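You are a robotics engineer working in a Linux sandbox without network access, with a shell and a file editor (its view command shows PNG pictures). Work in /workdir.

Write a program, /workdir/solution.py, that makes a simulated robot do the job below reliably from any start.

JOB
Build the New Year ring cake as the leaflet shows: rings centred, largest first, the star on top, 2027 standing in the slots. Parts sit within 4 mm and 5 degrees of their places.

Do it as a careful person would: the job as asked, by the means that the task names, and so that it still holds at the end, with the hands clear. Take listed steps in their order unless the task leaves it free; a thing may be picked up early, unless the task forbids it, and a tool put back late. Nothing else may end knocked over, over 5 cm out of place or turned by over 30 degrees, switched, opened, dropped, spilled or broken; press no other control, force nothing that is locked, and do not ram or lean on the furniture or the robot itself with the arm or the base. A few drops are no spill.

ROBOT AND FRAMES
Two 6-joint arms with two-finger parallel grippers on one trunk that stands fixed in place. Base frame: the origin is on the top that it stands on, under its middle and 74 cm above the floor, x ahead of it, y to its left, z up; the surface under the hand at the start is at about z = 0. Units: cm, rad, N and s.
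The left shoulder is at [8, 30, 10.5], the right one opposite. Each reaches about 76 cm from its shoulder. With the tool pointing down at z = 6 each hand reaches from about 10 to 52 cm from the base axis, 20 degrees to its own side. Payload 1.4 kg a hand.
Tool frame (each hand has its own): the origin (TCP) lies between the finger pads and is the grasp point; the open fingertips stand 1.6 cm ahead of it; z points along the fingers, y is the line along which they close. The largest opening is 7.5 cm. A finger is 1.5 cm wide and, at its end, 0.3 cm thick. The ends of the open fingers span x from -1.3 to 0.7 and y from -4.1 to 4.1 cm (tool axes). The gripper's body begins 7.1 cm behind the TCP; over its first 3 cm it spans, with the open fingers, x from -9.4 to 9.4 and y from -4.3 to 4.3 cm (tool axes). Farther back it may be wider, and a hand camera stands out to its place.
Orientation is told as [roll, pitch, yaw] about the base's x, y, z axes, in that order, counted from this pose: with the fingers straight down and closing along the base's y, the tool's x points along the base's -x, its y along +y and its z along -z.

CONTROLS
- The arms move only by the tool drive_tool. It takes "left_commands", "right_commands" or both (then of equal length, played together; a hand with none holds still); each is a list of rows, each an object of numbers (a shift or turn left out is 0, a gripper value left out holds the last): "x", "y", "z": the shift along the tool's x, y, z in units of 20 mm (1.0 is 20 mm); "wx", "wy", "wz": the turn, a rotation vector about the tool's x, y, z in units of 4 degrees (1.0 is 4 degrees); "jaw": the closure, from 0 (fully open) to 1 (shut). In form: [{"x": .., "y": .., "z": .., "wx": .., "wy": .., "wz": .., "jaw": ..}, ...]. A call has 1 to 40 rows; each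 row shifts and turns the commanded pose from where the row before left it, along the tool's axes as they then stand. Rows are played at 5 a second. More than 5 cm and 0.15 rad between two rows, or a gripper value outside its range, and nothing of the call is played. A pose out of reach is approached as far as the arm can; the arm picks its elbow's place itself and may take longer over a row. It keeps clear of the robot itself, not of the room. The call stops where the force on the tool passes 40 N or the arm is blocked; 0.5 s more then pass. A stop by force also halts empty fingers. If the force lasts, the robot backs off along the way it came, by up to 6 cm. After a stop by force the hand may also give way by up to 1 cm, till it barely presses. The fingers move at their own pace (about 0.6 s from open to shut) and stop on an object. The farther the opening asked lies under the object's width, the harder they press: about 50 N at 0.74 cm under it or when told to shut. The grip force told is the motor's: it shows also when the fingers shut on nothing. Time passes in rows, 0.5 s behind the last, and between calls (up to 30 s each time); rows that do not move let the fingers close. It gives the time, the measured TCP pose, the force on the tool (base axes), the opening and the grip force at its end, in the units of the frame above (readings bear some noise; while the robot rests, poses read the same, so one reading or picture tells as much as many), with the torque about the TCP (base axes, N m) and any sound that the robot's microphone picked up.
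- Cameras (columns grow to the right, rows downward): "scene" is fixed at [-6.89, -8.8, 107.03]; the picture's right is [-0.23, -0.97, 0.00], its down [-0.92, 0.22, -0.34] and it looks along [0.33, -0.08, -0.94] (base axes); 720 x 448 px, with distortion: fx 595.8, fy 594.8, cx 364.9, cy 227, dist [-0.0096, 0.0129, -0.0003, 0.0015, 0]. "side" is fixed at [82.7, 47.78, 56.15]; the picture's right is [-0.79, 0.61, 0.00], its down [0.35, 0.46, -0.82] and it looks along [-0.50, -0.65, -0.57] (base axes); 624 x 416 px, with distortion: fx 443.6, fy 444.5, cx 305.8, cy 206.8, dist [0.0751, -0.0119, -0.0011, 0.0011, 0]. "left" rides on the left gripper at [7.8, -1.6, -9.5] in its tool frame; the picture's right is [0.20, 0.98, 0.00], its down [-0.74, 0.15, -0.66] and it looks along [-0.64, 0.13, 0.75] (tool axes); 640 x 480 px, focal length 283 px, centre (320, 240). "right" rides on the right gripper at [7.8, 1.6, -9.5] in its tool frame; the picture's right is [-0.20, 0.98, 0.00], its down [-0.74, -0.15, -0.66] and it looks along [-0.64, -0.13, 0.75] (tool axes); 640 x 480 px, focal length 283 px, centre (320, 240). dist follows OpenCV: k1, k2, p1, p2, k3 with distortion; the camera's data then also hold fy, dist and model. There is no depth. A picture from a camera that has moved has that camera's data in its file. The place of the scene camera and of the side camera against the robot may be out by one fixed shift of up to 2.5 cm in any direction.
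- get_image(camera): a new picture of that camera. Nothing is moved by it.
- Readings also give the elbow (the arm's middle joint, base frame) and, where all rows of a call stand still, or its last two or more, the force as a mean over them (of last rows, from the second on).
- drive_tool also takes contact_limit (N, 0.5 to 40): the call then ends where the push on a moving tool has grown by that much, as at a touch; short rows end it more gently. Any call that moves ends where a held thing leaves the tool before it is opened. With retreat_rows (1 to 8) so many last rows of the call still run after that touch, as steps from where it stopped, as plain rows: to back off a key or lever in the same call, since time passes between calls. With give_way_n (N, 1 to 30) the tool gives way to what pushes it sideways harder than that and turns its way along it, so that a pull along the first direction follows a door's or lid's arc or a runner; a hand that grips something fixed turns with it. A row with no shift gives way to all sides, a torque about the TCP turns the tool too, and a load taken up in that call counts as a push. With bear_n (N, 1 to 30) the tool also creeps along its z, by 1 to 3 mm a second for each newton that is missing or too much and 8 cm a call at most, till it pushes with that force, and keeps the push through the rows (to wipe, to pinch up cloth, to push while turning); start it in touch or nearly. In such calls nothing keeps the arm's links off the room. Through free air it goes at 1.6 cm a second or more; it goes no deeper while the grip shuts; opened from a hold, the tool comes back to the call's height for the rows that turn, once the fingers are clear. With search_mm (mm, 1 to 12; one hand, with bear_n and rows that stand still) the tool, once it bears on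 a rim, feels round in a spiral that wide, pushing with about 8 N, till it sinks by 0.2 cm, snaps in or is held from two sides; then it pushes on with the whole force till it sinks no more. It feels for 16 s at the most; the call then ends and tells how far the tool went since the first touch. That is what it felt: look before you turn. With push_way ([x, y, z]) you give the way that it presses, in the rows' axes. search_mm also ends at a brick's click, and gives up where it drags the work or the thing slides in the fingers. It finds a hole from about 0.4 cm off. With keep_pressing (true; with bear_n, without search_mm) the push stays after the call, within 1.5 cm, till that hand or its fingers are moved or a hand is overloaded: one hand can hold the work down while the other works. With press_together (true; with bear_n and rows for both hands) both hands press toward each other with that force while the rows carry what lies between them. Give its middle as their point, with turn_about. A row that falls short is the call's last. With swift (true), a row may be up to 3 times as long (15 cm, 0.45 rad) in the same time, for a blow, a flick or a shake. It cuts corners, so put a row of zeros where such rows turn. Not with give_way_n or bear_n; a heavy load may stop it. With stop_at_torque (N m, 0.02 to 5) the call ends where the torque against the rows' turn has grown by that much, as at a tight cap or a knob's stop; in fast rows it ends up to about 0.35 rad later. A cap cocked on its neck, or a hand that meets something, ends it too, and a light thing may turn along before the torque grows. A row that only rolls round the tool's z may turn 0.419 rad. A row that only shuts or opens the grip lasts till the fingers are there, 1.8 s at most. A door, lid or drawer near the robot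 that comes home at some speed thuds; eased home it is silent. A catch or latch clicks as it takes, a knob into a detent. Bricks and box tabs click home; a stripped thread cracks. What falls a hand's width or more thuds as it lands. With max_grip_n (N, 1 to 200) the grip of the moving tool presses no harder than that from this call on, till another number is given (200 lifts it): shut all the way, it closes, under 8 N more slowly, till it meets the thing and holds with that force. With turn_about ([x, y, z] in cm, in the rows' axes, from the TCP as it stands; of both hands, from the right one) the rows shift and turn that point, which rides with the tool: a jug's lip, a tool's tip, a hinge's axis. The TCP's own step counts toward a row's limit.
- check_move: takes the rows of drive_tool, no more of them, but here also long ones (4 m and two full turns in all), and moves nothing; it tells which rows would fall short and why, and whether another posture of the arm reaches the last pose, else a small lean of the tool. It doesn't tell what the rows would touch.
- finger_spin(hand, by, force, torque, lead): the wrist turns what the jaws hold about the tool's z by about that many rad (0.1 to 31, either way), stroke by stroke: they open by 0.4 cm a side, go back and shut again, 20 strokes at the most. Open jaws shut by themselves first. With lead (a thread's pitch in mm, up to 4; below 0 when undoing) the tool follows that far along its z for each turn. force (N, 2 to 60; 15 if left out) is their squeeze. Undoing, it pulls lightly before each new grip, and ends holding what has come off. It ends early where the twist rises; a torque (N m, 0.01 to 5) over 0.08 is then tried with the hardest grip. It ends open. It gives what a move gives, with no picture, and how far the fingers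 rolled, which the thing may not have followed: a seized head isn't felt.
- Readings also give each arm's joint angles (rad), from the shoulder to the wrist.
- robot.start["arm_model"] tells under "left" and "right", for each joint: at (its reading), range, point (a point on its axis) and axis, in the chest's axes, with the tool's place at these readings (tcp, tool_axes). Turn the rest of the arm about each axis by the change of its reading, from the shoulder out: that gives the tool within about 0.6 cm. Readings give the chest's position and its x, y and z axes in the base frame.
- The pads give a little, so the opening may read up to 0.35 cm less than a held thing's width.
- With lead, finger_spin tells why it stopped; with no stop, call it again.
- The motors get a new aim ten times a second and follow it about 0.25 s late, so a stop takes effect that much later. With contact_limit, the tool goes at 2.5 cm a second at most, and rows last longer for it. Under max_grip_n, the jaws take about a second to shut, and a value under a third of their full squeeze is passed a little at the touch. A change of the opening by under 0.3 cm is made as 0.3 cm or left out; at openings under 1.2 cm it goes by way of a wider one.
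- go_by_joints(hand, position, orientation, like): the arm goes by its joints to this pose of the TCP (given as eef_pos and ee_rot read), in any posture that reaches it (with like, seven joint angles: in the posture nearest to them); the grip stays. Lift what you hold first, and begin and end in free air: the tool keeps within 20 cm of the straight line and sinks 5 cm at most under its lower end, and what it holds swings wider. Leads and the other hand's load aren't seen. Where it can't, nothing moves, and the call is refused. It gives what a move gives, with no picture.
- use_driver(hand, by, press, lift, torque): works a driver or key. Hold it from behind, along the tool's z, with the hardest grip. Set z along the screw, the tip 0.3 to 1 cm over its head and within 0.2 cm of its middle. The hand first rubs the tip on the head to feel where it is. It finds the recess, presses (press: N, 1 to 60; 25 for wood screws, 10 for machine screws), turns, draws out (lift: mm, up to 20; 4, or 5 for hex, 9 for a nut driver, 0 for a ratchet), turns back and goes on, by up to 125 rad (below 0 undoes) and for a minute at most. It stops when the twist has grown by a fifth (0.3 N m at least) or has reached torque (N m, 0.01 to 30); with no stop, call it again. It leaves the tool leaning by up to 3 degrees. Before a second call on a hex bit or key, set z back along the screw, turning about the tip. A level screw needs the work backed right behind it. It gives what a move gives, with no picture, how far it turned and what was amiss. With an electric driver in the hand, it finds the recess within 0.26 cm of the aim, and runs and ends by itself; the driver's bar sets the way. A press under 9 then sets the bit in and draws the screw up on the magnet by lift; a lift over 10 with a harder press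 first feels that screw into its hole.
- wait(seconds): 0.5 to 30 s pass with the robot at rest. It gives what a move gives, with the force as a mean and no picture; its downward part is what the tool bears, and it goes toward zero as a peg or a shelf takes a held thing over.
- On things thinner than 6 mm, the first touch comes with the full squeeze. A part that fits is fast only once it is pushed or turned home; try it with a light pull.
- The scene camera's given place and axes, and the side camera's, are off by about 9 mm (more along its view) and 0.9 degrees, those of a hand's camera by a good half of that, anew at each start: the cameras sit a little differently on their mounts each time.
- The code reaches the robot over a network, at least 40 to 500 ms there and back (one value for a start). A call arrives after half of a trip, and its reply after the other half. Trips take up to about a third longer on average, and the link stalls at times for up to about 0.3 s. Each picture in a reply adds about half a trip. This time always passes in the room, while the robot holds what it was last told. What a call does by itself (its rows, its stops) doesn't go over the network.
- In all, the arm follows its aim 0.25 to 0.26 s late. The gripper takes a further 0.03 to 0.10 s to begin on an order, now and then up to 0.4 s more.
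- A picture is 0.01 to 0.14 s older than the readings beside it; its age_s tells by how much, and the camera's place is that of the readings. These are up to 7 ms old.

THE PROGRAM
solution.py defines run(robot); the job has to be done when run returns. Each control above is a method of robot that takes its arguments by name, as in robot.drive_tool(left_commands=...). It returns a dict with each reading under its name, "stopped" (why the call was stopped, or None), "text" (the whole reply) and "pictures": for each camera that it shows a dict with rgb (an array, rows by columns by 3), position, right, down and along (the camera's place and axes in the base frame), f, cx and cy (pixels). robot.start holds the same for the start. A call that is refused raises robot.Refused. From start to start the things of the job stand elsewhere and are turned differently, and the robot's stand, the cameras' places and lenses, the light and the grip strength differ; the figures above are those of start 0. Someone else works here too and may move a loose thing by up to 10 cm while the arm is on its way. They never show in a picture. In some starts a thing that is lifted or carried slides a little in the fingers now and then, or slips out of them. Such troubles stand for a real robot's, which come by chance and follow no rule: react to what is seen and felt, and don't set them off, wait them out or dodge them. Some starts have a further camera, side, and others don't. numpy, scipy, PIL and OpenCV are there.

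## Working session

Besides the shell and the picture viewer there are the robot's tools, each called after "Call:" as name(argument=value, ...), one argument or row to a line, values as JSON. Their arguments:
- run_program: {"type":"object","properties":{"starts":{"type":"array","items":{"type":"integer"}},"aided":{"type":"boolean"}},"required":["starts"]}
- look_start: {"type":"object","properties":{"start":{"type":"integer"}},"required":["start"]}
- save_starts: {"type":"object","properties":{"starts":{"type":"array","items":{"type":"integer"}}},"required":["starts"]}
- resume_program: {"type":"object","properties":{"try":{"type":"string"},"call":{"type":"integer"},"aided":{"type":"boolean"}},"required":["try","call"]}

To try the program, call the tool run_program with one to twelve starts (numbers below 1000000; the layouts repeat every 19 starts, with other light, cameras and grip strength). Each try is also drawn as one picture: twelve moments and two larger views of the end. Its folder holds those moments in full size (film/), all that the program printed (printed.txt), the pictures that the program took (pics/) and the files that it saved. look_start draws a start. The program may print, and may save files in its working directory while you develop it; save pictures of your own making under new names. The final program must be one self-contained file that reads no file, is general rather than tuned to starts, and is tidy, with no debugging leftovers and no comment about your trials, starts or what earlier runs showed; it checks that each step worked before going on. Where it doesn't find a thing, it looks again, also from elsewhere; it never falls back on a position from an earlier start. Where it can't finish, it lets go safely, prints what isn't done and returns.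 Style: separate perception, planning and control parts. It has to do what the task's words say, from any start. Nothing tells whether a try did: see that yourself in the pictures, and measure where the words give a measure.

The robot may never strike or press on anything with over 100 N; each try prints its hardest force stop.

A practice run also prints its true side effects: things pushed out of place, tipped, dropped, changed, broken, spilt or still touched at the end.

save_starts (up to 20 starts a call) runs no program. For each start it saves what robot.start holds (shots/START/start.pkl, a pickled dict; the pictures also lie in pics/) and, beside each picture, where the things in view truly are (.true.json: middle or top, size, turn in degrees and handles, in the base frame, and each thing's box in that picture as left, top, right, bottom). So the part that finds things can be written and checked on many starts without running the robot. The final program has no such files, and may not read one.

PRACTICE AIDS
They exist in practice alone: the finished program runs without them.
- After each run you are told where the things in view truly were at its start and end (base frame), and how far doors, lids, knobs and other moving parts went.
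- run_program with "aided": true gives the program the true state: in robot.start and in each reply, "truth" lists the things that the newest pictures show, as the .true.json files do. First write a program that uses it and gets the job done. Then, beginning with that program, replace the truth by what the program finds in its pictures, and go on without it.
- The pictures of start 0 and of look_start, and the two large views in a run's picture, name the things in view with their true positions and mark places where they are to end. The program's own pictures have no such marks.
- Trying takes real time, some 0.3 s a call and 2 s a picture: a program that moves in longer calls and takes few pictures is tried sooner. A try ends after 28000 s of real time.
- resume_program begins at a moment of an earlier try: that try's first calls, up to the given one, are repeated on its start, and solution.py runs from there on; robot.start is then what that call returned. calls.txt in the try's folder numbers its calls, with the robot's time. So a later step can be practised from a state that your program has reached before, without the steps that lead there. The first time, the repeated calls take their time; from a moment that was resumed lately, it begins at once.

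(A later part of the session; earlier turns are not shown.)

View /workdir/v/a.png

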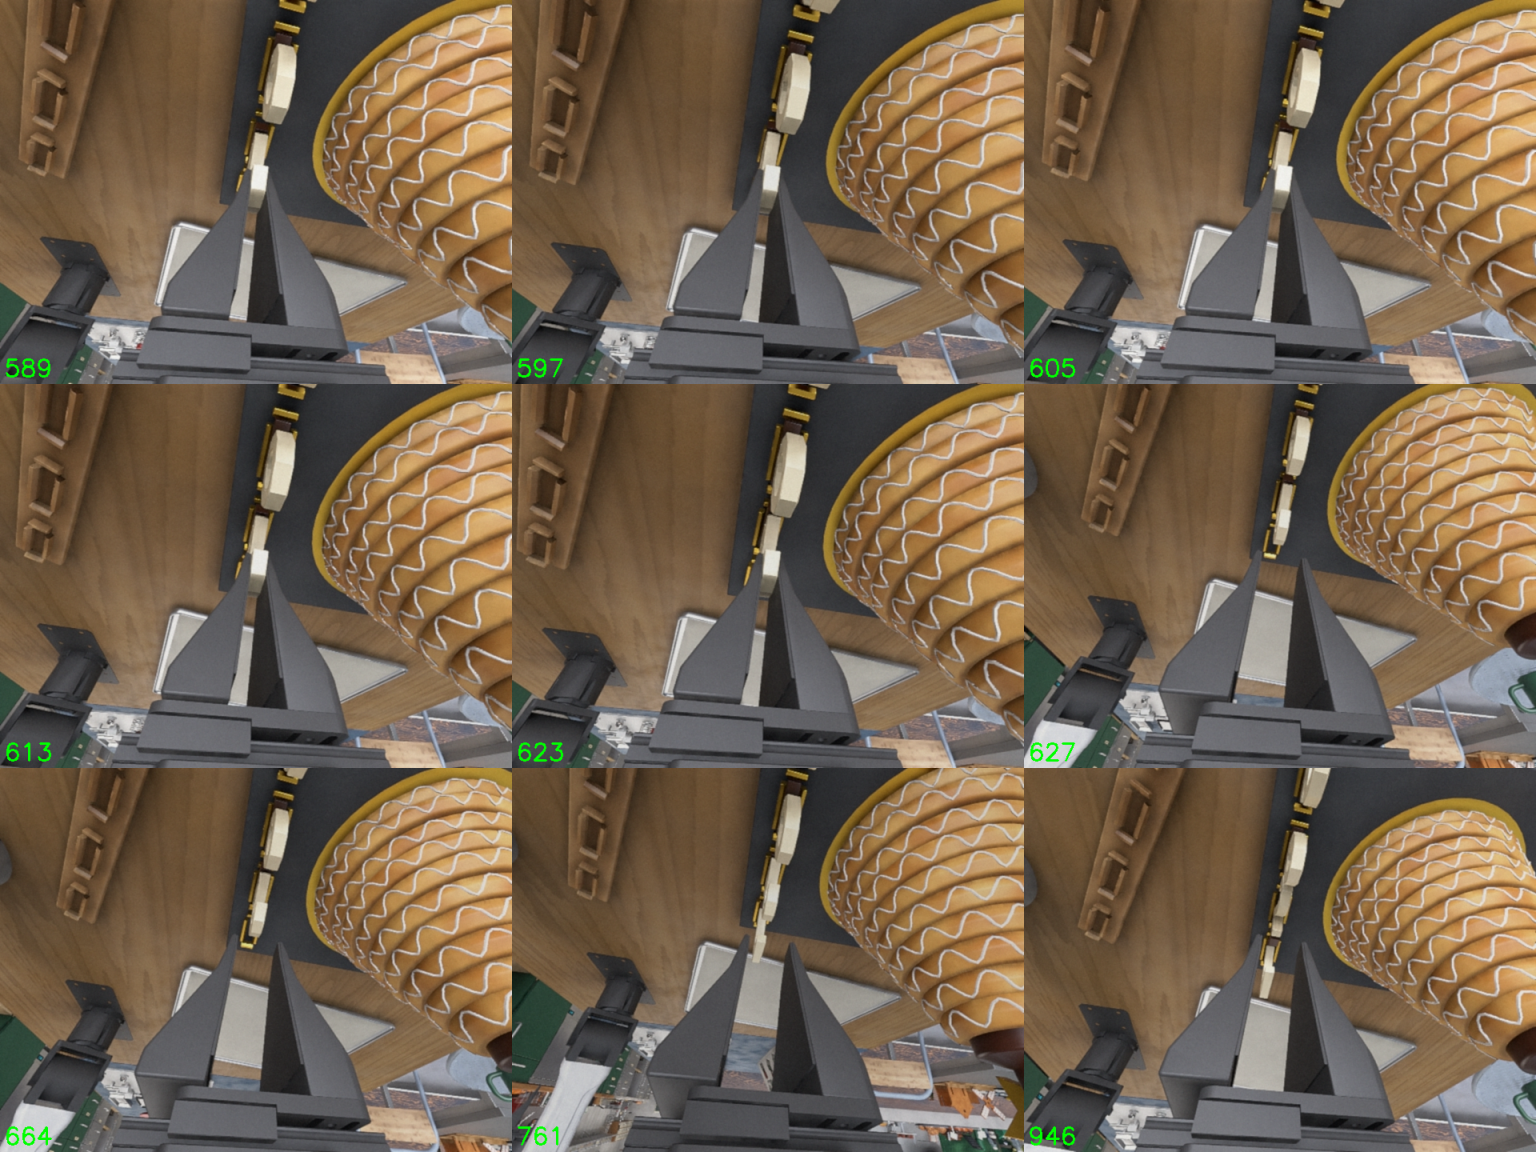

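View /workdir/v/b.png

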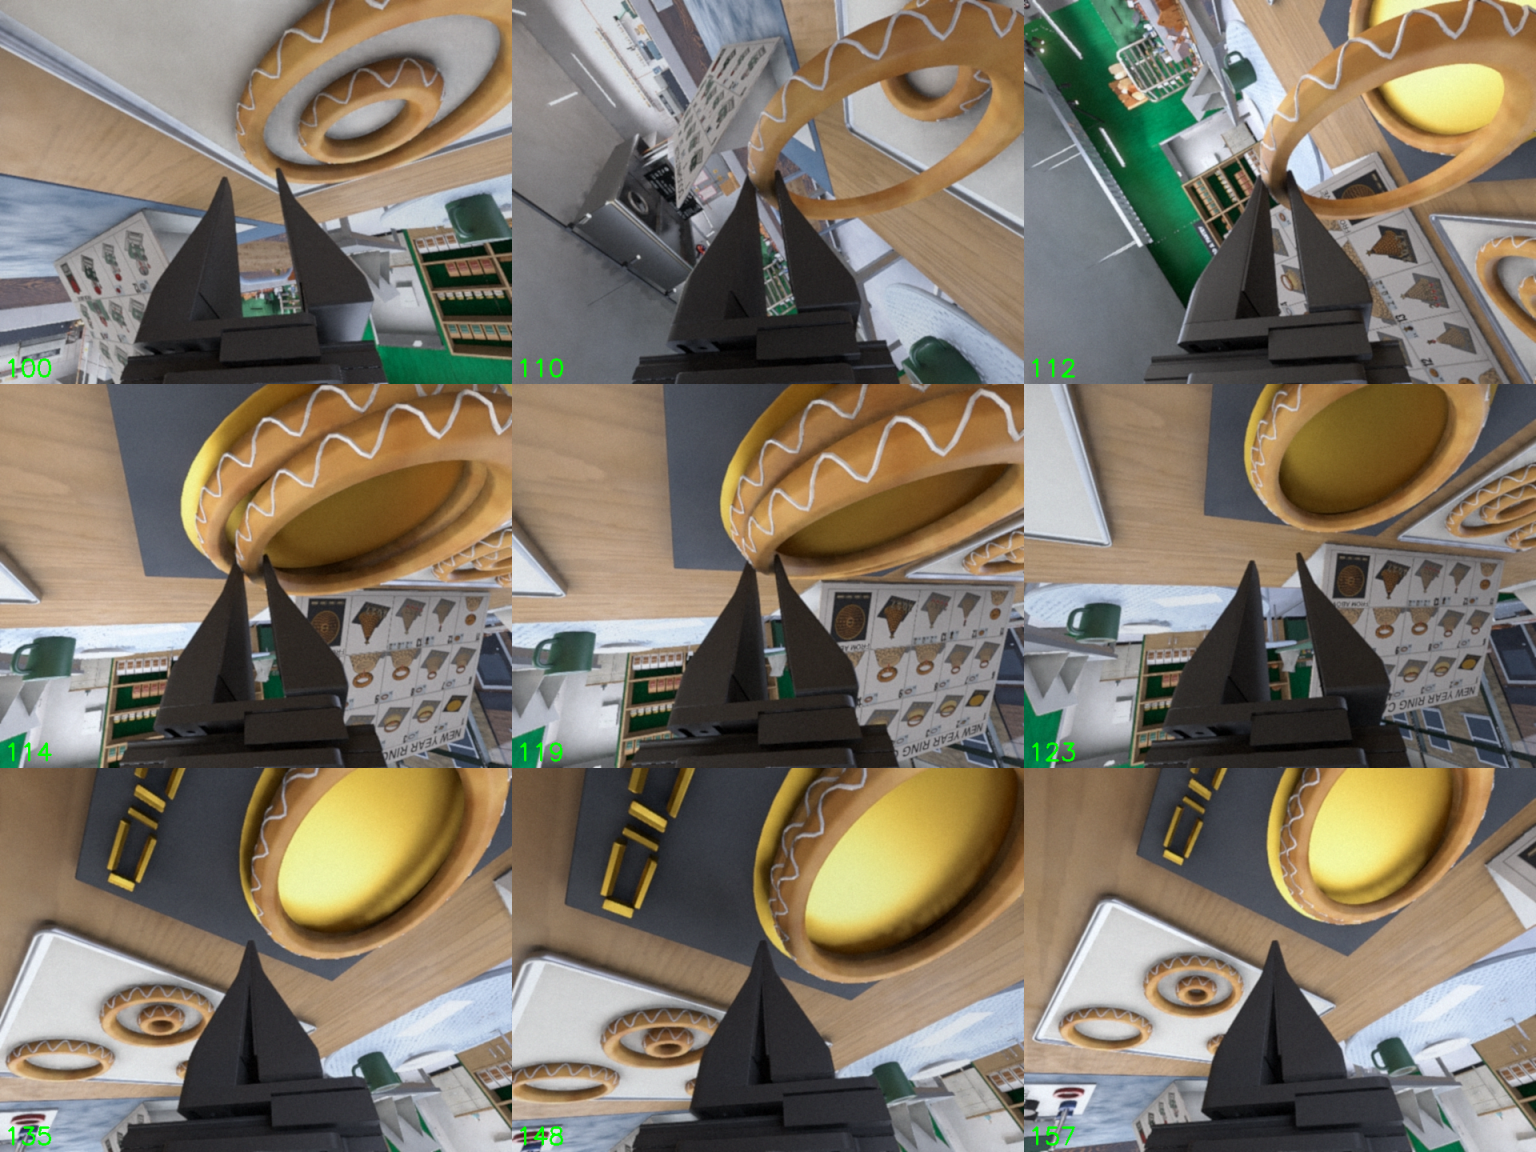

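View /workdir/v/c.png

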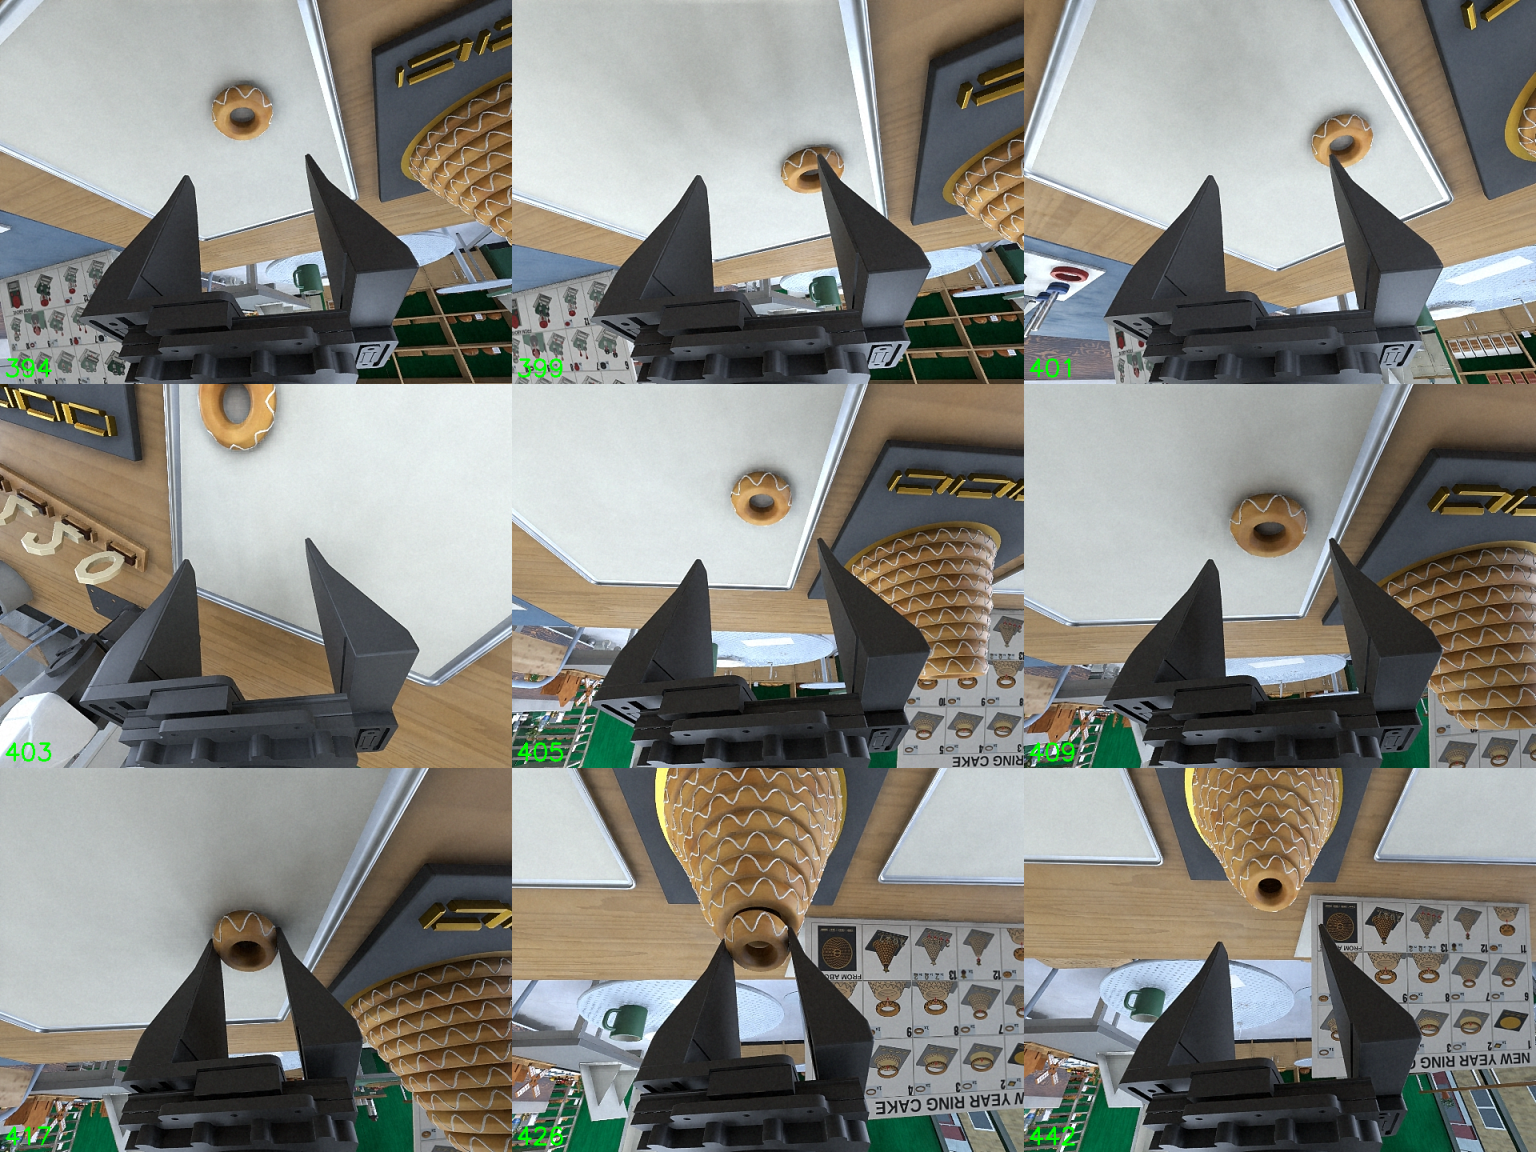

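```bash
cd /workdir; ls; wc -l solution.py src/*.py; nproc
```

```text
__pycache__
dev
pics
runs
shots
solution.py
src
start0
v
  3093 solution.py
   134 src/10_geometry.py
   180 src/20_arm_model.py
   278 src/30_parts.py
   338 src/40_view.py
   130 src/42_board.py
    96 src/44_ring.py
   135 src/46_solid.py
   329 src/48_parts_seen.py
   515 src/60_plan.py
   230 src/70_arm.py
   416 src/75_handling.py
   312 src/80_builder.py
  6186 total
2
```

```bash
cd /workdir; cat src/75_handling.py
```

```text
# ======================================================================================
# Control: moving one part
# ======================================================================================


class Handling:
    """One transfer of a part, in which the hand's camera checks each step.

    start and goal are where this camera has the part and its seat, so its own error cancels.
    A part that is seated already and can slide is only pushed into place.
    """

    verb = "Moved"
    slides = True

    def __init__(self, table, part, plan):
        self.table, self.part, self.plan = table, part, plan
        self.arm, self.grip = plan.arm, plan.grip
        self.start, self.goal = part.pose, plan.goal
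        self.room = table.room(part)
        self.held = Held(part, plan.grip, plan.grasp, plan.grasp)
        self.error = np.eye(4)
        self.lifted = self.board_seen = False
        self.crowded = isinstance(part, Ring) and on_a_ring(part.pose)
        way = origin(self.goal) - origin(self.start)
        self.seated = (self.slides and length(way) < NUDGE and abs(way[2]) < 0.5
                       and tilt_of(self.start) < 0.1)

    @property
    def pick(self):
        return self.start @ self.plan.stance @ self.plan.grasp

    @property
    def held_pose(self):
        return self.arm.tool @ inverse(self.held.grasp)

    def run(self):
        self.approach()
        try:
            self.descend()
            self.take()
            self.move()
        except Trouble:
            if self.lifted and self.gripping():
                self.set_aside()
            raise
        finally:
            self.let_go()
        self.sight(0.5)
        if self.table.over_board(self.goal) and not self.board_seen:
            self.table.in_doubt = True

    def board_error(self, view, pose):
        """What takes the board to where the view has it, with the part at this pose on it."""
        table = self.table
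        hiding = (dict(table.toppings()) | {self.part: pose}).items()
        if table.over_board(pose):
            if (error := board_error(view, table.board, table.stack(), hiding)) is not None:
                self.error, self.board_seen = error, True
        return self.error

    def refined(self, view, pose):
        return pose

    def sight(self, doubt):
        """Measures the part where it rests."""
        part, view = self.part, self.arm.look()
        among = view.among(self.table.others(part))
        fit = measure_resting(among, part, self.start, doubt)
        if not fit.sound:
            fit = measure_resting(among, part, self.start, 2 * doubt, 0.05)
        part.lost = not fit.sound
        if part.lost:
            raise Trouble(f"{part.name} is not where it was")
        step = to_step(inverse(self.start) @ fit.pose)
        error = self.board_error(view, fit.pose)
        part.pose = self.refined(view.moved(inverse(error)),
                                 straightened(inverse(error) @ fit.pose))
        self.start = straightened(error @ part.pose)
        part.lost = length(step[:3]) > 2.5 or length(step[3:]) > 0.25
        if part.lost:
            raise Trouble(f"{part.name} has moved")

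    def approach(self):
        arm, part, opening = self.arm, self.part, self.grip.opening
        stand = standing_back(arm, lifted(self.pick, part.lift), self.room, opening)
        arm.go(arm.solve(stand), self.table.room(), opening)
        self.sight(1.5)
        arm.line(lifted(self.pick, part.lift))
        arm.settle(lifted(self.pick, part.lift), 0.15)
        self.sight(0.4)

    def descend(self):
        arm = self.arm
        arm.line(lifted(self.pick, 0.35), learn=False)
        arm.settle(lifted(self.pick, 0.35), 0.12, 2)
        arm.lower(self.pick)
        if arm.tool[2, 3] > self.pick[2, 3] + 0.3:
            arm.lower(self.pick)
        if arm.tool[2, 3] > self.pick[2, 3] + 0.55:
            raise Trouble(f"the fingers did not get down beside {self.part.name}")
        if self.crowded:
            arm.settle(self.pick)

    def take(self):
        """Closes the fingers; where the hold is shallow, once more from lower down."""
        for last_try in (False, True):
            self.close()
            reached = inverse(self.start @ self.plan.stance) @ self.arm.tool
            self.held = Held(self.part, self.grip, self.plan.grasp, reached)
            self.track()
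            rise = self.held.values[2]
            if last_try or rise > -self.part.shallowest or self.crowded:
                return
            self.arm.release(self.grip.opening)
            self.arm.lower(lifted(self.arm.tool, max(rise, -0.6)))

    def pick_up(self):
        sunk = self.room.sunk(self.part.body(self.held_pose))
        self.arm.line(lifted(self.arm.tool, max(self.part.lift, sunk + 1.0)))

    def move(self):
        self.lifted = True
        if self.seated:
            self.track(self.plan.goal, may_jump=False)
            return self.align(self.plan.goal)
        if not self.table.over_board(self.start) and tilt_of(self.start) < 0.2:
            self.part.home = self.start
        self.pick_up()
        self.track()
        self.deliver(self.plan.goal)

    def track(self, seat=None, may_jump=True):
        """Measures the part in the fingers, and the seat that it is to go to."""
        if not self.gripping():
            self.part.lost = True
            raise Trouble(f"{self.part.name} is not in the fingers")
        view = self.arm.look()
        self.held.update(view.among(self.table.others(self.part)), self.arm.tool, may_jump)
        if seat is not None and self.table.over_board(seat):
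            seen = self.find_seat(view, seat)
            self.goal = levelled(seen, seen[2, 3])

    def find_seat(self, view, seat):
        return self.board_error(view, self.held_pose) @ seat

    def carry(self, tool):
        load = self.part.body(inverse(self.held.grasp))[::1 + len(self.part.spheres) // 16]
        joints = self.arm.solve(tool)
        if joint_margin(joints) < -0.2:
            raise Trouble(f"the {self.arm.side} arm cannot reach")
        self.error, self.board_seen = np.eye(4), False
        self.arm.go_round(joints, self.room, self.grip.width, load, speed=2.5)

    def set_aside(self):
        """Puts the part down on a tray, to be taken anew."""
        stops = self.table.stops(self.part)
        cost = (handling_cost(self.arm, self.part, stops, self.grip, self.room,
                              self.held.grasp[None])[0]
                + 0.03 * length(origin(stops) - origin(self.held_pose)))
        if np.isfinite(cost).any():
            self.goal = stops[cost.argmin()]
            self.arm.line(lifted(self.arm.tool, 1.5))
            self.deliver(self.goal)

    def let_go(self):
        arm, part = self.arm, self.part
        if self.lifted:
            part.lost = not self.gripping()
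            pose = self.held_pose
            if part.lost or tilt_of(self.goal) < 0.1:
                pose = levelled(pose, TRAY_TOP if part.lost else self.goal[2, 3])
            self.start = part.pose = pose
        opening = min(max(self.grip.width + self.spare_opening, arm.opening), FULL_OPENING)
        arm.release(opening)
        self.withdraw(opening)

    def withdraw(self, opening):
        above = lifted(self.arm.tool, self.part.lift)
        self.arm.line(above)
        self.arm.line(standing_back(self.arm, above, self.room, opening), speed=3.0)


class RingHandling(Handling):
    """Lays a ring down. A fingertip on the soft ring below would pull that out of shape and
    place, so the ring is let go from where the fingertips are still clear of it."""

    spare_opening = 1.0
    TIP_CLEARANCE = 0.4

    def refined(self, view, pose):
        """Measures a stacked ring again at its known height, and checks the one below."""
        table, height = self.table, self.table.stack_height(self.part, pose)
        if height is None:
            return pose
        ray = origin(pose) - view.eye
        guess = levelled(shift(*ray * (height - pose[2, 3]) / ray[2]) @ pose, height)
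        fit = measure_stacked(view, self.part, guess, 0.2)
        self.part.pose = fit.pose if fit.sound else guess
        for below in [ring for ring in table.stack() if ring.pose[2, 3] < height - 0.7][-1:]:
            fit = measure_stacked(view.among([self.part]), below, below.pose, 0.5)
            moved, aside = (length((origin(fit.pose) - origin(other))[:2])
                            for other in (below.pose, below.goal(table.board)))
            table.in_doubt |= fit.share < 0.4 or moved > 0.22 or aside > 0.33
        return self.part.pose

    def close(self):
        """Presses briefly, so that the pads bed in, and then holds lightly."""
        arm, ring = self.arm, self.part
        least = 0.76 * self.grip.width
        arm.grip(0.0, ring.squeeze)
        if arm.opening > least:
            arm.play([{}], max_grip_n=2.5)
        if arm.opening < least:
            ring.pose = ring.pose @ turn("z", np.pi / len(ring.sides))
            raise Trouble(f"{ring.name} gives too much in the fingers")
        if arm.opening > self.grip.width + 0.25:
            raise Trouble(f"the fingers have closed on more than {ring.name}")

    def gripping(self):
        return self.arm.holding and self.arm.opening > 0.55 * self.grip.width

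    def pick_up(self):
        arm, ring, grasp = self.arm, self.part, self.held.flat_grasp
        if ring.swing:
            poses = ring.swung(arm.tool @ inverse(grasp), np.arange(1, 7) / 6, self.held.squash)
            arm.travel(arm.solve(poses @ grasp), speed=2.0)
        super().pick_up()

    def landing(self, shares):
        """The ring's poses as it is swung down, with its far side on the wall below."""
        ring, squash = self.part, self.held.squash
        beyond = ring.middle + 0.2 - ring.far_side(squash)
        beyond *= bool(ring.swing and on_a_ring(self.goal))
        return ring.swung(self.goal @ shift(y=beyond), shares, squash)

    @property
    def hover(self):
        """The height above its seat at which the ring is let go."""
        return max(self.TIP_CLEARANCE - fingertip_height(self.held.flat_grasp, self.arm.opening),
                   0.1 if self.part.swing else 0.2)

    def deliver(self, seat):
        arm, held = self.arm, self.held
        self.carry(lifted(self.landing(1.0) @ held.grasp, 2.0))
        self.track(seat)
        if self.part.swing:
            shares = np.linspace(1, 0, 7)
            tools = self.landing(shares) @ between(held.flat_grasp, held.grasp, shares)
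            heights = 0.1 + (1 - shares) * self.hover
            arm.travel(arm.solve(lifted(tools, heights)), speed=1.5)
            self.track(seat)
        self.align(seat)

    def align(self, seat):
        """Brings the ring over its place, barely lifted; less nicely if it is slipping out."""
        def tool(higher=0.0):
            return lifted(self.goal @ self.held.flat_grasp, self.hover + higher)

        arm = self.arm
        arm.line(tool(0.15), learn=False)
        for _ in range(4):
            arm.settle(tool(), 0.08, 3)
            self.track(seat, may_jump=False)
            error = origin(tool()) - origin(arm.tool)
            laxity = 1.0 if self.held.values[2] > -0.45 else 2.2
            if length(error[:2]) < 0.1 * laxity and abs(error[2]) < 0.15 * laxity:
                break


class Pushing(Handling):
    """Pushes a stacked ring into place with the shut fingertips. What is on it rides along."""

    verb = "Pushed"

    def __init__(self, table, part, plan):
        super().__init__(table, part, plan)
        self.outward = unit((origin(part.pose) - origin(self.goal)) * (1, 1, 0))
        self.riders, self.pushed = table.above(part), False

    @property
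    def left(self):
        """How far the ring has still to go."""
        return (origin(self.part.pose) - origin(self.goal)) @ self.outward

    def run(self):
        overhanging = self.table.overhangs(self.part)
        self.approach()
        try:
            self.descend()
            self.move()
        finally:
            self.withdraw(0.0)
        self.sight(0.4)
        self.table.in_doubt |= bool(self.riders) or overhanging or not self.board_seen

    def sight(self, doubt):
        """Measures the ring. Till it has been pushed, its former place counts as much."""
        table, ring, view = self.table, self.part, self.arm.look()
        error = self.board_error(view, ring.pose)
        view = view.moved(inverse(error))
        fit = measure_stacked(view.among(table.others(ring)), ring, ring.pose, min(doubt, 0.6))
        if fit.share < 0.45 or fit.count < 25:
            raise Trouble(f"{ring.name} is not where it was")
        self.start = error @ fit.pose
        way = (origin(fit.pose) - origin(ring.pose)) * (1.0 if self.pushed else 0.5)
        for part in [ring, *self.riders * self.pushed]:
            part.pose = shift(*way) @ part.pose

    def move(self):
        arm, beside = self.arm, self.pick
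        depth, deepest = STANDOFF + 0.1, STANDOFF + self.left + 0.55
        for _ in range(4):
            if self.left < 0.15 or depth > deepest - 0.08:
                break
            depth = min(depth + min(self.left, 0.7), deepest)
            arm.push(shift(*-depth * self.outward) @ beside, -self.outward)
            depth, self.pushed = (origin(beside) - origin(arm.tool)) @ self.outward, True
            arm.line(beside, learn=False)
            self.sight(0.6)


class SolidHandling(Handling):
    """Stands a part in its seat, feeling about for that if need be, or sets it on a tray."""

    slides = False
    spare_opening = 1.5
    PROBES = [(0, 0), (0, 0), (0.16, 0), (-0.16, 0), (0, 0.22), (0, -0.22), (0.3, 0), (-0.3, 0)]

    @property
    def height(self):
        return self.held_pose[2, 3] - self.goal[2, 3]

    def close(self):
        self.arm.grip(self.grip.width - 0.4, self.part.squeeze)

    def gripping(self):
        return self.arm.holding and self.arm.grip_force > 1.0

    def check_room(self, tool):
        """Makes sure that the hand has room with the part as it has come to sit in it."""
        joints = self.arm.solve(tool)
        clearance, _ = room_for(self.arm, joints, self.room, self.grip.width)
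        if joint_margin(joints) < -0.2 or min(clearance, own_clearance(self.arm, joints)) < -1.0:
            raise Trouble(f"{self.part.name} sits too far askew in the fingers")

    def deliver(self, seat):
        def tool(height):
            return lifted(self.goal @ shift(*probe) @ self.held.grasp, height)

        arm, depth = self.arm, self.part.seat_depth
        hover, probe, rim = depth + 0.35, (0, 0), -np.inf
        self.check_room(tool(0.0))
        self.carry(tool(hover + 1.5))
        self.track(seat)
        self.check_room(tool(0.0))
        for probe in self.PROBES:
            arm.line(tool(hover), learn=False)
            for _ in range(3):
                arm.settle(tool(hover), 0.05, 3)
                self.track(seat)
                if length((origin(tool(hover)) - origin(arm.tool))[:2]) < 0.07:
                    break
            if not self.table.over_board(seat):
                return arm.lower(tool(-0.8), 0.25)
            arm.lower(tool(-0.25))
            if self.height > depth + 0.1:
                arm.lower(tool(-0.25), 0.25)
            self.track(may_jump=False)
            if self.height < max(0.22, rim - 0.45):
                return
            if self.height > depth + 0.15:
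                self.held.sink(arm.tool, min(self.height - depth, 0.3))
            rim = max(rim, min(self.height, depth))
        raise Trouble(f"{self.part.name} does not go into its seat")


class StarHandling(SolidHandling):
    """Puts the star's peg into the top ring, wherever that is, and then centres the two."""

    slides = True

    def find_seat(self, view, seat):
        top, error = self.table.rings[-1], self.board_error(view, self.held_pose)
        if not self.seated:
            fit = measure_resting(view, top, error @ top.pose, 0.2, 0.005)
            if fit.share > 0.5 and fit.count > 25:
                hole = origin(fit.pose) + (RING_HEIGHT - PEG_LENGTH) * UP
                return shift(*hole - origin(seat)) @ seat
        return error @ seat

    def deliver(self, seat):
        super().deliver(seat)
        if self.table.over_board(seat):
            self.seated = True
            self.track(seat, may_jump=False)
            self.align(seat)

    def align(self, seat):
        """Eases the star off the top ring and draws that along by the peg."""
        arm, height = self.arm, self.arm.tool[2, 3] + 0.25
        for count in range(4):
            error = to_step(inverse(self.goal) @ self.held_pose)
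            if not self.board_seen or length(error[:2]) < 0.15 and abs(error[5]) < 0.04:
                break
            tool = self.goal @ self.held.grasp
            if not count:
                arm.line(lifted(arm.tool, 0.25), learn=False)
            arm.settle(lifted(tool, height - tool[2, 3]), 0.05, 3)
            self.track(seat, may_jump=False)


def handling_for(part):
    return {Ring: RingHandling, Star: StarHandling, Figure: SolidHandling}[type(part)]
```

```bash
cd /workdir; cat src/70_arm.py; cat src/80_builder.py | head -5; ls runs | tail -12
```

```text
# ======================================================================================
# Control: one arm
# ======================================================================================


class Trouble(Exception):
    """A step did not go as it should."""


class Shortfall(Trouble):
    """An arm has not come to where it was sent."""


class Defeat(Exception):
    """The job cannot be finished."""


def steps_along(path):
    """The tool's steps from one posture to the next, along its own axes."""
    poses = forward(path)
    return to_step(inverse(poses[:-1]) @ poses[1:])


def jaw_for(opening):
    return float(np.clip(1 - opening / FULL_OPENING, 0, 1))


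class Arm:
    """Moves one arm to true tool poses, leading each joint by what its friction takes."""

    FRICTION = np.array([0.005, 0.005, 0.011, 0.010, 0.010, 0.008])
    LOAD_FRICTION = np.array([0.0, 0.25, 0.0, 0.0, 0.0, 0.0])
    PRESLIDE = np.array([0.0032, 0.001, 0.0005, 0.0015, 0.003, 0.0015])

    def __init__(self, robot, side):
        self.robot = robot
        self.side = side
        self.foot = shift(*robot.start["arm_model"][side]["point"][0][:2])
        self.calibration = Calibration(self.foot, nominal_mount(side))
        self.friction = self.FRICTION
        self.handicap = 0.0
        self.views = []
        self.parked = np.array([2.15 if side == "left" else -2.15, 0.2, 1.3, 1.4, np.pi / 2, 0.0])
        self.holding = False
        self.note(robot.start)
        self.aim = self.readings

    def note(self, reply):
        pose = shift(*reply[f"{self.side}_eef_pos"])
        pose[:3, :3] = Rotation.from_euler("xyz", reply[f"{self.side}_ee_rot"]).as_matrix()
        self.readings = backward(inverse(self.foot) @ pose @ FINGERS_DOWN)
        if np.isnan(self.readings).any():
            self.readings = np.delete(reply[f"{self.side}_joint angles"], 2)
        self.time = reply["time"]
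        self.opening = reply[f"{self.side}_gripper_width"]
        self.grip_force = reply[f"{self.side}_grip_force"]
        if "left the tool" in (reply["stopped"] or ""):
            self.holding = False

    @property
    def tool(self):
        return self.calibration.tool(self.readings)

    @property
    def joints(self):
        return self.calibration.true_joints(self.readings)

    def solve(self, tools):
        return backward(inverse(self.calibration.base()) @ tools)

    def margin(self, joints):
        return joint_margin(self.calibration.readings(np.asarray(joints)))

    def anchor(self, readings):
        """Gives the arm an absolute aim, from which later rows count."""
        pose = self.foot @ forward(readings) @ FINGERS_DOWN
        angles = Rotation.from_matrix(pose[:3, :3]).as_euler("xyz")
        self.note(self.robot.go_by_joints(hand=self.side, position=origin(pose).tolist(),
                                          orientation=angles.tolist()))
        self.aim = readings

    def play(self, rows, **options):
        reply = self.robot.drive_tool(**{f"{self.side}_commands": rows}, **options)
        self.note(reply)
        if reply["stopped"]:
            self.aim = self.readings
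            raise Trouble(f"the {self.side} arm was stopped: {reply['stopped']}")

    def load_factor(self, readings):
        return 1 + self.LOAD_FRICTION * np.abs(gravity_torques(readings))

    def follow(self, path, opening=None):
        """Runs through true joint angles, one row for each."""
        if np.isnan(path).any():
            raise Trouble(f"the {self.side} arm cannot reach")
        wanted = self.calibration.readings(np.asarray(path))
        steps = np.diff([self.readings, *wanted], axis=0)
        lead, aims = self.aim - self.readings, [self.aim]
        for readings, step, band in zip(wanted, steps, self.friction * self.load_factor(wanted)):
            stuck = np.abs(readings - self.readings) < 0.025
            full = np.sign(step) * np.maximum(band, stuck * np.sign(step) * lead)
            lead = full + (lead - full) * np.exp(-np.abs(step) / self.PRESLIDE)
            aims.append(np.clip(readings + lead, JOINT_LOW + 0.012, JOINT_HIGH - 0.012))
        counts = 1 + (extent(steps_along(aims)) / 4.4).astype(int)
        aims = np.vstack([np.linspace(a, b, count + 1)[1:]
                          for a, b, count in zip(aims, aims[1:], counts)])
        for first in range(0, len(aims), 40):
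            self.aim_through(aims[first:first + 40], opening)
        return steps[-3:].sum(0)

    def aim_through(self, aims, opening):
        """Plays one row for each aim, and makes sure that the arm has come along."""
        moves = steps_along([self.aim, *aims]) / np.repeat([2.0, np.radians(4)], 3)
        rows = [dict(zip(("x", "y", "z", "wx", "wy", "wz"), move.tolist())) for move in moves]
        if opening is not None:
            rows[0]["jaw"] = jaw_for(opening)
        self.play(rows)
        self.aim = aims[-1]
        if np.abs(self.aim - self.readings).max() > 0.12:
            self.aim = self.readings
            self.anchor(self.readings)
            raise Shortfall(f"the {self.side} arm has fallen short")

    def travel(self, corners, opening=None, speed=3.0, learn=True):
        """Goes through postures on straight lines in joint space, easing in and out."""
        corners = np.array([self.joints, *corners])
        if joint_margin(corners[1:]).min() < -0.2:
            raise Trouble(f"the {self.side} arm cannot reach")
        dense = np.vstack([np.linspace(a, b, 20, endpoint=False)
                           for a, b in zip(corners, corners[1:])] + [corners[-1:]])
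        way = np.r_[0, np.cumsum(extent(steps_along(dense)))]
        count = int(np.ceil(way[-1] / speed)) + 3
        pace = np.minimum(1, np.minimum((np.arange(count) + 1) / 2,
                                        0.14 * (count - np.arange(count)) ** 1.5))
        marks = np.cumsum(pace) / pace.sum() * way[-1]
        path = np.stack([np.interp(marks, way, column) for column in dense.T], -1)
        last = self.follow(path, opening)
        if learn:
            met = np.sign(last) * (self.aim - self.readings) / self.load_factor(self.readings)
            met = np.clip(met, 0.4 * self.FRICTION, 2.0 * self.FRICTION)
            self.friction = self.friction + 0.15 * (met - self.friction) * (np.abs(last) > 0.015)

    def line(self, tool, opening=None, speed=1.5, learn=True):
        """Goes straight to a tool pose."""
        corners = self.solve(between(self.tool, tool, np.linspace(0, 1, 5)[1:]))
        self.travel(corners, opening, speed, learn)

    def settle(self, tool, tolerance=0.08, tries=4):
        """Works the joints to where the tool is within tolerance (cm) of the pose."""
        for _ in range(tries):
            error = to_step(inverse(tool) @ self.tool)
            if length(error[:3]) < tolerance and length(error[3:]) < 0.015:
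                break
            now, goal = self.joints, self.solve(tool)
            goal = np.where(np.abs(goal - now) > 0.0008, goal, now)
            self.follow([(now + goal) / 2, goal])

    def lower(self, tool, step=0.35):
        """Lets the tool down to a pose step by step, or till something bears it.
        The first step may be lost to the joints' friction."""
        started = False
        while (left := self.tool[2, 3] - tool[2, 3]) > 0.1:
            wanted = min(step, left)
            self.follow(self.solve(lifted(tool, left - wanted * np.array([0.5, 1.0]))))
            if started and left - (self.tool[2, 3] - tool[2, 3]) < 0.4 * wanted:
                break
            started = True

    def push(self, tool, way, step=0.2):
        """Edges the tool along the way up to a pose, with care not to pass that."""
        for _ in range(14):
            if (left := (origin(tool) - origin(self.tool)) @ way) < 0.04:
                break
            short = left - min(max(step, left / 2), left) * np.array([0.5, 1.0])
            self.follow(self.solve(shift(*np.outer(-way, short)) @ tool))

    def go_round(self, joints, room, width, load=None, **options):
        """Goes round all that is in the way; by a new route if it falls short on the first."""
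        with contextlib.suppress(Shortfall):
            return self.travel(plan_route(self, joints, room, width, load), **options)
        return self.travel(plan_route(self, joints, room, width, load), **options)

    def go(self, joints, room, opening=FULL_OPENING):
        """Goes to a posture with an empty hand."""
        self.go_round(joints, room, max(opening, self.opening), opening=opening, speed=3.7)
        if np.abs(self.aim - self.readings).max() > 0.035:
            try:
                self.anchor(self.calibration.readings(joints))
            except self.robot.Refused:
                self.anchor(self.readings)

    def grip(self, opening, force):
        self.holding = True
        self.play([{"jaw": jaw_for(opening)}], max_grip_n=force)

    def release(self, opening):
        self.holding = False
        self.play([{"jaw": jaw_for(opening)}], max_grip_n=200.0)

    def picture(self):
        return self.robot.get_image(camera=self.side)["pictures"][self.side]

    def view(self, readings, picture):
        view = View(picture, self.calibration.camera(readings))
        view.hide_hand(self.calibration.tool(readings), self.opening)
        return view

    def look(self):
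        return self.view(self.readings, self.picture())

    def wake(self):
        self.anchor(raised(self, self.joints, 16.0))
        self.travel([raised(self, self.joints, 24.0), self.parked], FULL_OPENING, speed=3.7)

    def calibrate(self, table):
        """Looks at the board from many postures, learns from that where the hand is, and
        returns the views. An arm that does not see enough of it is left out of the work."""
        room, shots = table.room(), []
        for count in (9, 14):
            for posture in plan_calibration(self, table.board, room, count)[len(shots):]:
                self.go(posture, room)
                shots.append((self.readings, self.picture()))
            calibration = fit_calibration(self.foot, self.side, shots, self.opening, table.board)
            if calibration is not None:
                self.calibration = calibration
                return [self.view(*shot) for shot in shots]
        self.handicap = np.inf
        return []


# ======================================================================================
# Control: looking for things
# ======================================================================================


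057_start416
057_start417
058_start500
058_start501
058_start502
058_start503
058_start504
058_start505
058_start506
058_start507
058_start508
058_start509
```

```bash
cd /workdir; cat src/80_builder.py
```

```text
# ======================================================================================
# Control: looking for things
# ======================================================================================


TIME_ALLOWED = 2480.0


class Scout:
    """Finds the board and the parts: roughly from afar, then exactly with a hand's camera."""

    LOOKOUT = np.array([0.0, -0.05, 1.5, 1.45, np.pi / 2, 0.0])

    def __init__(self, robot, arms, table):
        self.robot, self.arms, self.table = robot, arms, table
        self.first_overview = []
        self.corrections = {camera: np.eye(4) for camera in ("scene", "side")
                            if camera in robot.start["pictures"]}

    def mind_the_time(self):
        if max(arm.time for arm in self.arms) > TIME_ALLOWED:
            raise Defeat("the time is up")

    def park(self, but=None):
        for arm in self.arms:
            if arm is not but and length(arm.joints - arm.parked) > 0.3:
                arm.go(arm.parked, self.table.room())

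    def overviews(self):
        """Views of the whole table: by the fixed cameras, then by the raised hands."""
        for camera, correction in self.corrections.items():
            self.park()
            picture = self.robot.get_image(camera=camera)["pictures"][camera]
            yield camera, fixed_view(picture, correction)
        for arm in self.arms:
            self.park(but=arm)
            arm.go(self.LOOKOUT, self.table.room())
            yield arm.side, arm.look()

    def find_board(self):
        for camera, view in itertools.chain(self.overviews(), self.overviews()):
            if (seen := find_board(view)) is not None:
                return camera, view, seen
        raise Defeat("the board is nowhere to be seen")

    def survey(self):
        table = self.table
        camera, view, seen = self.find_board()
        table.board = levelled(seen, 0.0)
        view = view.moved(table.board @ inverse(seen))
        if camera in self.corrections:
            self.corrections[camera] = table.board @ inverse(seen)
        spots = spots_about(origin(table.board) + TRAY_TOP * UP, 60.0, 0.35)
        for ring in table.rings:
            scores = spot_ring(view, ring, spots)
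            if scores.max() > 0.88:
                ring.pose = shift(*spots[scores > scores.max() - 0.02].mean(0))
                ring.lost = False
        table.map_ground()
        self.first_overview = [(camera, view)]
        distances = [length(origin(arm.foot) - origin(table.board)) for arm in self.arms]
        for arm, distance in zip(self.arms, distances):
            arm.handicap = min((distance - min(distances)) / 10, 2.0)

    def calibrate(self):
        """Calibrates the arms on the bare board; the same views show the figures in their rack."""
        table, views = self.table, []
        for arm in sorted(self.arms, key=lambda arm: -arm.handicap):
            if not arm.calibration.sightings:
                self.park(but=arm)
                views += arm.calibrate(table)
        rack = spot_rack(self.first_overview[0][1], table.board)
        for figure, pose in measure_rack(views, rack, table.figures):
            figure.pose, figure.lost = pose, False

    def take_stock(self):
        """Finds the parts and their trays."""
        table = self.table
        self.calibrate()
        for part in table.parts:
            if part.lost:
                self.find(part, self.first_overview)
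        table.map_ground()
        for rings in table.batches():
            _, view = self.look_at(np.mean([origin(ring.pose) for ring in rings], 0), [], self.arms)
            yaw = measure_heading(view, rings, yaw_of(table.board) - np.pi / 2) if view else 0.0
            for ring in rings:
                ring.pose = upright(*origin(ring.pose), yaw)
        table.map_trays()

    def hints(self, part, views):
        """Places where the part may be, the likeliest first."""
        table = self.table
        if part.pose is not None:
            yield origin(part.pose)
        spots = spots_about(WORKPLACE + TRAY_TOP * UP, REACH, 0.4)
        astray = np.maximum(outside(region_around(table.ground), spots), 0)
        spots, astray = spots[astray < 20], astray[astray < 20]
        for _, view in itertools.chain(views, self.overviews()):
            if isinstance(part, Ring):
                scores = spot_ring(view, part, spots)
            else:
                view = view.moved()
                for other in table.known():
                    hide_part(view, other, other.pose, 4)
                scores = spot_solids(view, spots)
            yield from peaks(spots, scores - 0.015 * astray, 1 if isinstance(part, Ring) else 3)

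    def find(self, part, views=()):
        """Looks for a lost part till it turns up, or another that may be lying on it."""
        for spot in self.hints(part, views):
            eyes, arms = [], self.arms
            while len(eyes) < 3:
                arm, view = self.look_at(spot, eyes, arms)
                if view is None:
                    break
                eyes, arms = [*eyes, view.eye], [arm]
                if len(eyes) > 1:
                    self.examine(spot, arm.views[-4:])
                if not part.lost or part.pose is not None and self.table.in_doubt:
                    part.searches = 0
                    return
        part.searches += 1
        raise (Trouble if part.searches < 2 else Defeat)(f"{part.name} is nowhere to be seen")

    def look_at(self, target, eyes, arms, front=None):
        """The arm that can look at the target best, and its view; None if it is out of reach."""
        self.mind_the_time()
        room = self.table.room()
        (cost, joints), arm = min(((plan_view(arm, target, eyes, room, front), arm)
                                   for arm in arms), key=lambda plan: plan[0][0])
        if not np.isfinite(cost):
            return arm, None
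        self.park(but=arm)
        arm.go(joints, room)
        arm.views.append(arm.look())
        return arm, arm.views[-1]

    def examine(self, spot, views):
        """Takes note of all the lost parts that the views show near the spot."""
        table = self.table
        for view, part in itertools.product(views, table.known()):
            if not isinstance(part, Ring):
                hide_part(view, part, part.pose)
        kinds = {part.name: part for part in table.parts if part.lost}.values()
        views, taken = [view.among(table.known()) for view in views], []
        for kind, pose in recognise(views, kinds, table.search_spots(spot, 11.0)):
            part = next((one for one in table.parts if one.lost and one.name == kind.name), None)
            if part and not any(part.clashes(pose, other) for other in taken):
                part.pose, part.lost = straightened(pose), False
                taken.append(part)
                table.in_doubt |= table.over_board(pose)

    def inspect(self):
        """Measures anew all that is on the board; from more sides if any is not as it was."""
        table, views, eyes = self.table, [], []
        parts, stack = table.left_on_board(), table.stack()
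        middle, top = (origin(table.rings[level].goal(table.board))
                       for level in (len(stack) // 2, len(stack) * 4 // 5))
        slots = apply(table.board, (SLOT_AHEAD + 2, 0.0, 5.0)), UP - table.board[:3, 0]
        poses = {}
        for ring in stack:
            if (height := table.stack_height(ring, ring.pose)) is not None:
                ring.pose = levelled(ring.pose, height)
        for target, front in [slots if table.toppings() else (middle, None), (top, None)] * 2:
            if (view := self.look_at(target, eyes, self.arms, front)[1]) is None:
                continue
            eyes.append(view.eye)
            if (error := board_error(view, table.board, stack, table.toppings())) is not None:
                views.append(view.moved(inverse(error)))
            if len(views) > 1:
                poses = {part: measure_in_views([view.among(table.others(part)) for view in views],
                                                part, 0.6) for part in parts}
                if all(pose is not None and length(origin(pose) - origin(part.pose)) < 0.25
                       for part, pose in poses.items()):
                    break
        table.in_doubt = False
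        if not views:
            return self.follow_board()
        for part, pose in poses.items():
            part.lost, part.pose = pose is None, part.pose if pose is None else pose
        for part in poses:
            part.lost &= not any(tilt_of(other.pose) < 0.06 for other in table.above(part))

    def follow_board(self):
        """Finds the board again, and takes it that what stood on it has gone along."""
        table = self.table
        seen = levelled(self.find_board()[2], 0.0)
        for part in table.on_board():
            part.pose = seen @ inverse(table.board) @ part.pose
        table.board = seen


# ======================================================================================
# Control: the job
# ======================================================================================


class Builder:
    MOVES_PER_PART = 12
    TROUBLES = 25

    def __init__(self, robot):
        self.robot = robot
        self.arms = [Arm(robot, "right"), Arm(robot, "left")]
        self.table = Table([arm.foot for arm in self.arms])
        self.scout = Scout(robot, self.arms, self.table)
        self.figures = []
        self.inspected = False

    def tell(self, news):
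        print(f"{max(arm.time for arm in self.arms):4.0f} s  {news}")

    def build(self):
        for arm in self.arms:
            arm.wake()
        self.scout.survey()
        for _ in range(self.TROUBLES):
            try:
                while self.step():
                    self.scout.mind_the_time()
                return
            except (Trouble, self.robot.Refused) as trouble:
                self.tell(f"Trouble: {trouble}")
        raise Defeat("too much has gone wrong")

    def step(self):
        """Does the next thing that the job needs; tells whether there was any."""
        table = self.table
        if table.in_doubt:
            self.scout.inspect()
            self.inspected = True
        elif not table.trays:
            self.scout.take_stock()
        elif lost := [part for part in table.parts if part.lost]:
            self.scout.find(lost[0])
        elif (part := self.next_part()) is not None:
            self.advance(part)
        else:
            table.in_doubt = not self.inspected
            return table.in_doubt
        return True

    def in_place(self, part):
        """Whether the part is near enough to its place; the aim is closer while it lies free."""
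        if part.lost or self.table.board is None:
            return False
        aside, up, turned_by = part.offset(self.table.board)
        limit = 0.39 if part.nudges > 2 else 0.34 if self.table.above(part) else part.aim
        return aside < limit and up < 0.4 and turned_by < 0.07

    def next_part(self):
        """The first part, in the leaflet's order, that is not in its place."""
        table = self.table
        for part in [*table.rings, table.star]:
            if not self.in_place(part):
                return part
        if not self.figures:
            for figure, slot in plan_figures(self.arms, table):
                figure.slot = slot
                self.figures.append(figure)
        return next((figure for figure in self.figures if not self.in_place(figure)), None)

    def advance(self, part):
        """Takes one step toward putting the part in its place."""
        table = self.table
        first, kind = part, Pushing
        if not (table.pushable(part) and (plan := plan_push(self.arms, table, part)).cost < 25):
            first = table.next_to_move(part)
            kind = handling_for(first)
            plan = plan_move(self.arms, table, first, aside=first is not part)
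        if not np.isfinite(plan.cost):
            raise Defeat(f"{first.name} is out of reach")
        self.scout.park(but=plan.arm)
        first.moves += 1
        if first.moves > self.MOVES_PER_PART:
            raise Defeat(f"{first.name} does not get to its place")
        first.nudges += kind is Pushing or length(origin(plan.goal) - origin(first.pose)) < NUDGE
        for arm in self.arms:
            arm.views.clear()
        self.inspected = False
        handling = kind(table, first, plan)
        pick = handling.pick
        try:
            handling.run()
        except (Trouble, self.robot.Refused):
            first.failed_picks.append(pick)
            table.in_doubt |= table.over_board(first.pose) and bool(table.stack())
            raise
        self.tell(f"{kind.verb} {first.name} with the {plan.arm.side} hand; "
                  f"it is {first.offset(table.board)[0]:.2f} cm from its place.")

    def finish(self):
        """Lets go, takes the hands away and tells what is not done."""
        try:
            for arm in self.arms:
                if arm.holding:
                    arm.release(FULL_OPENING)
            self.scout.park()
        except (Trouble, self.robot.Refused) as trouble:
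            print(f"The arms could not be parked: {trouble}")
        left = [part.name for part in self.table.parts if not self.in_place(part)]
        print(f"Not in place: {', '.join(left)}." if left else "The cake is built.")


def run(robot):
    builder = Builder(robot)
    try:
        builder.build()
    except (Defeat, Trouble, robot.Refused) as defeat:
        print(f"Giving up: {defeat}")
    builder.finish()
```

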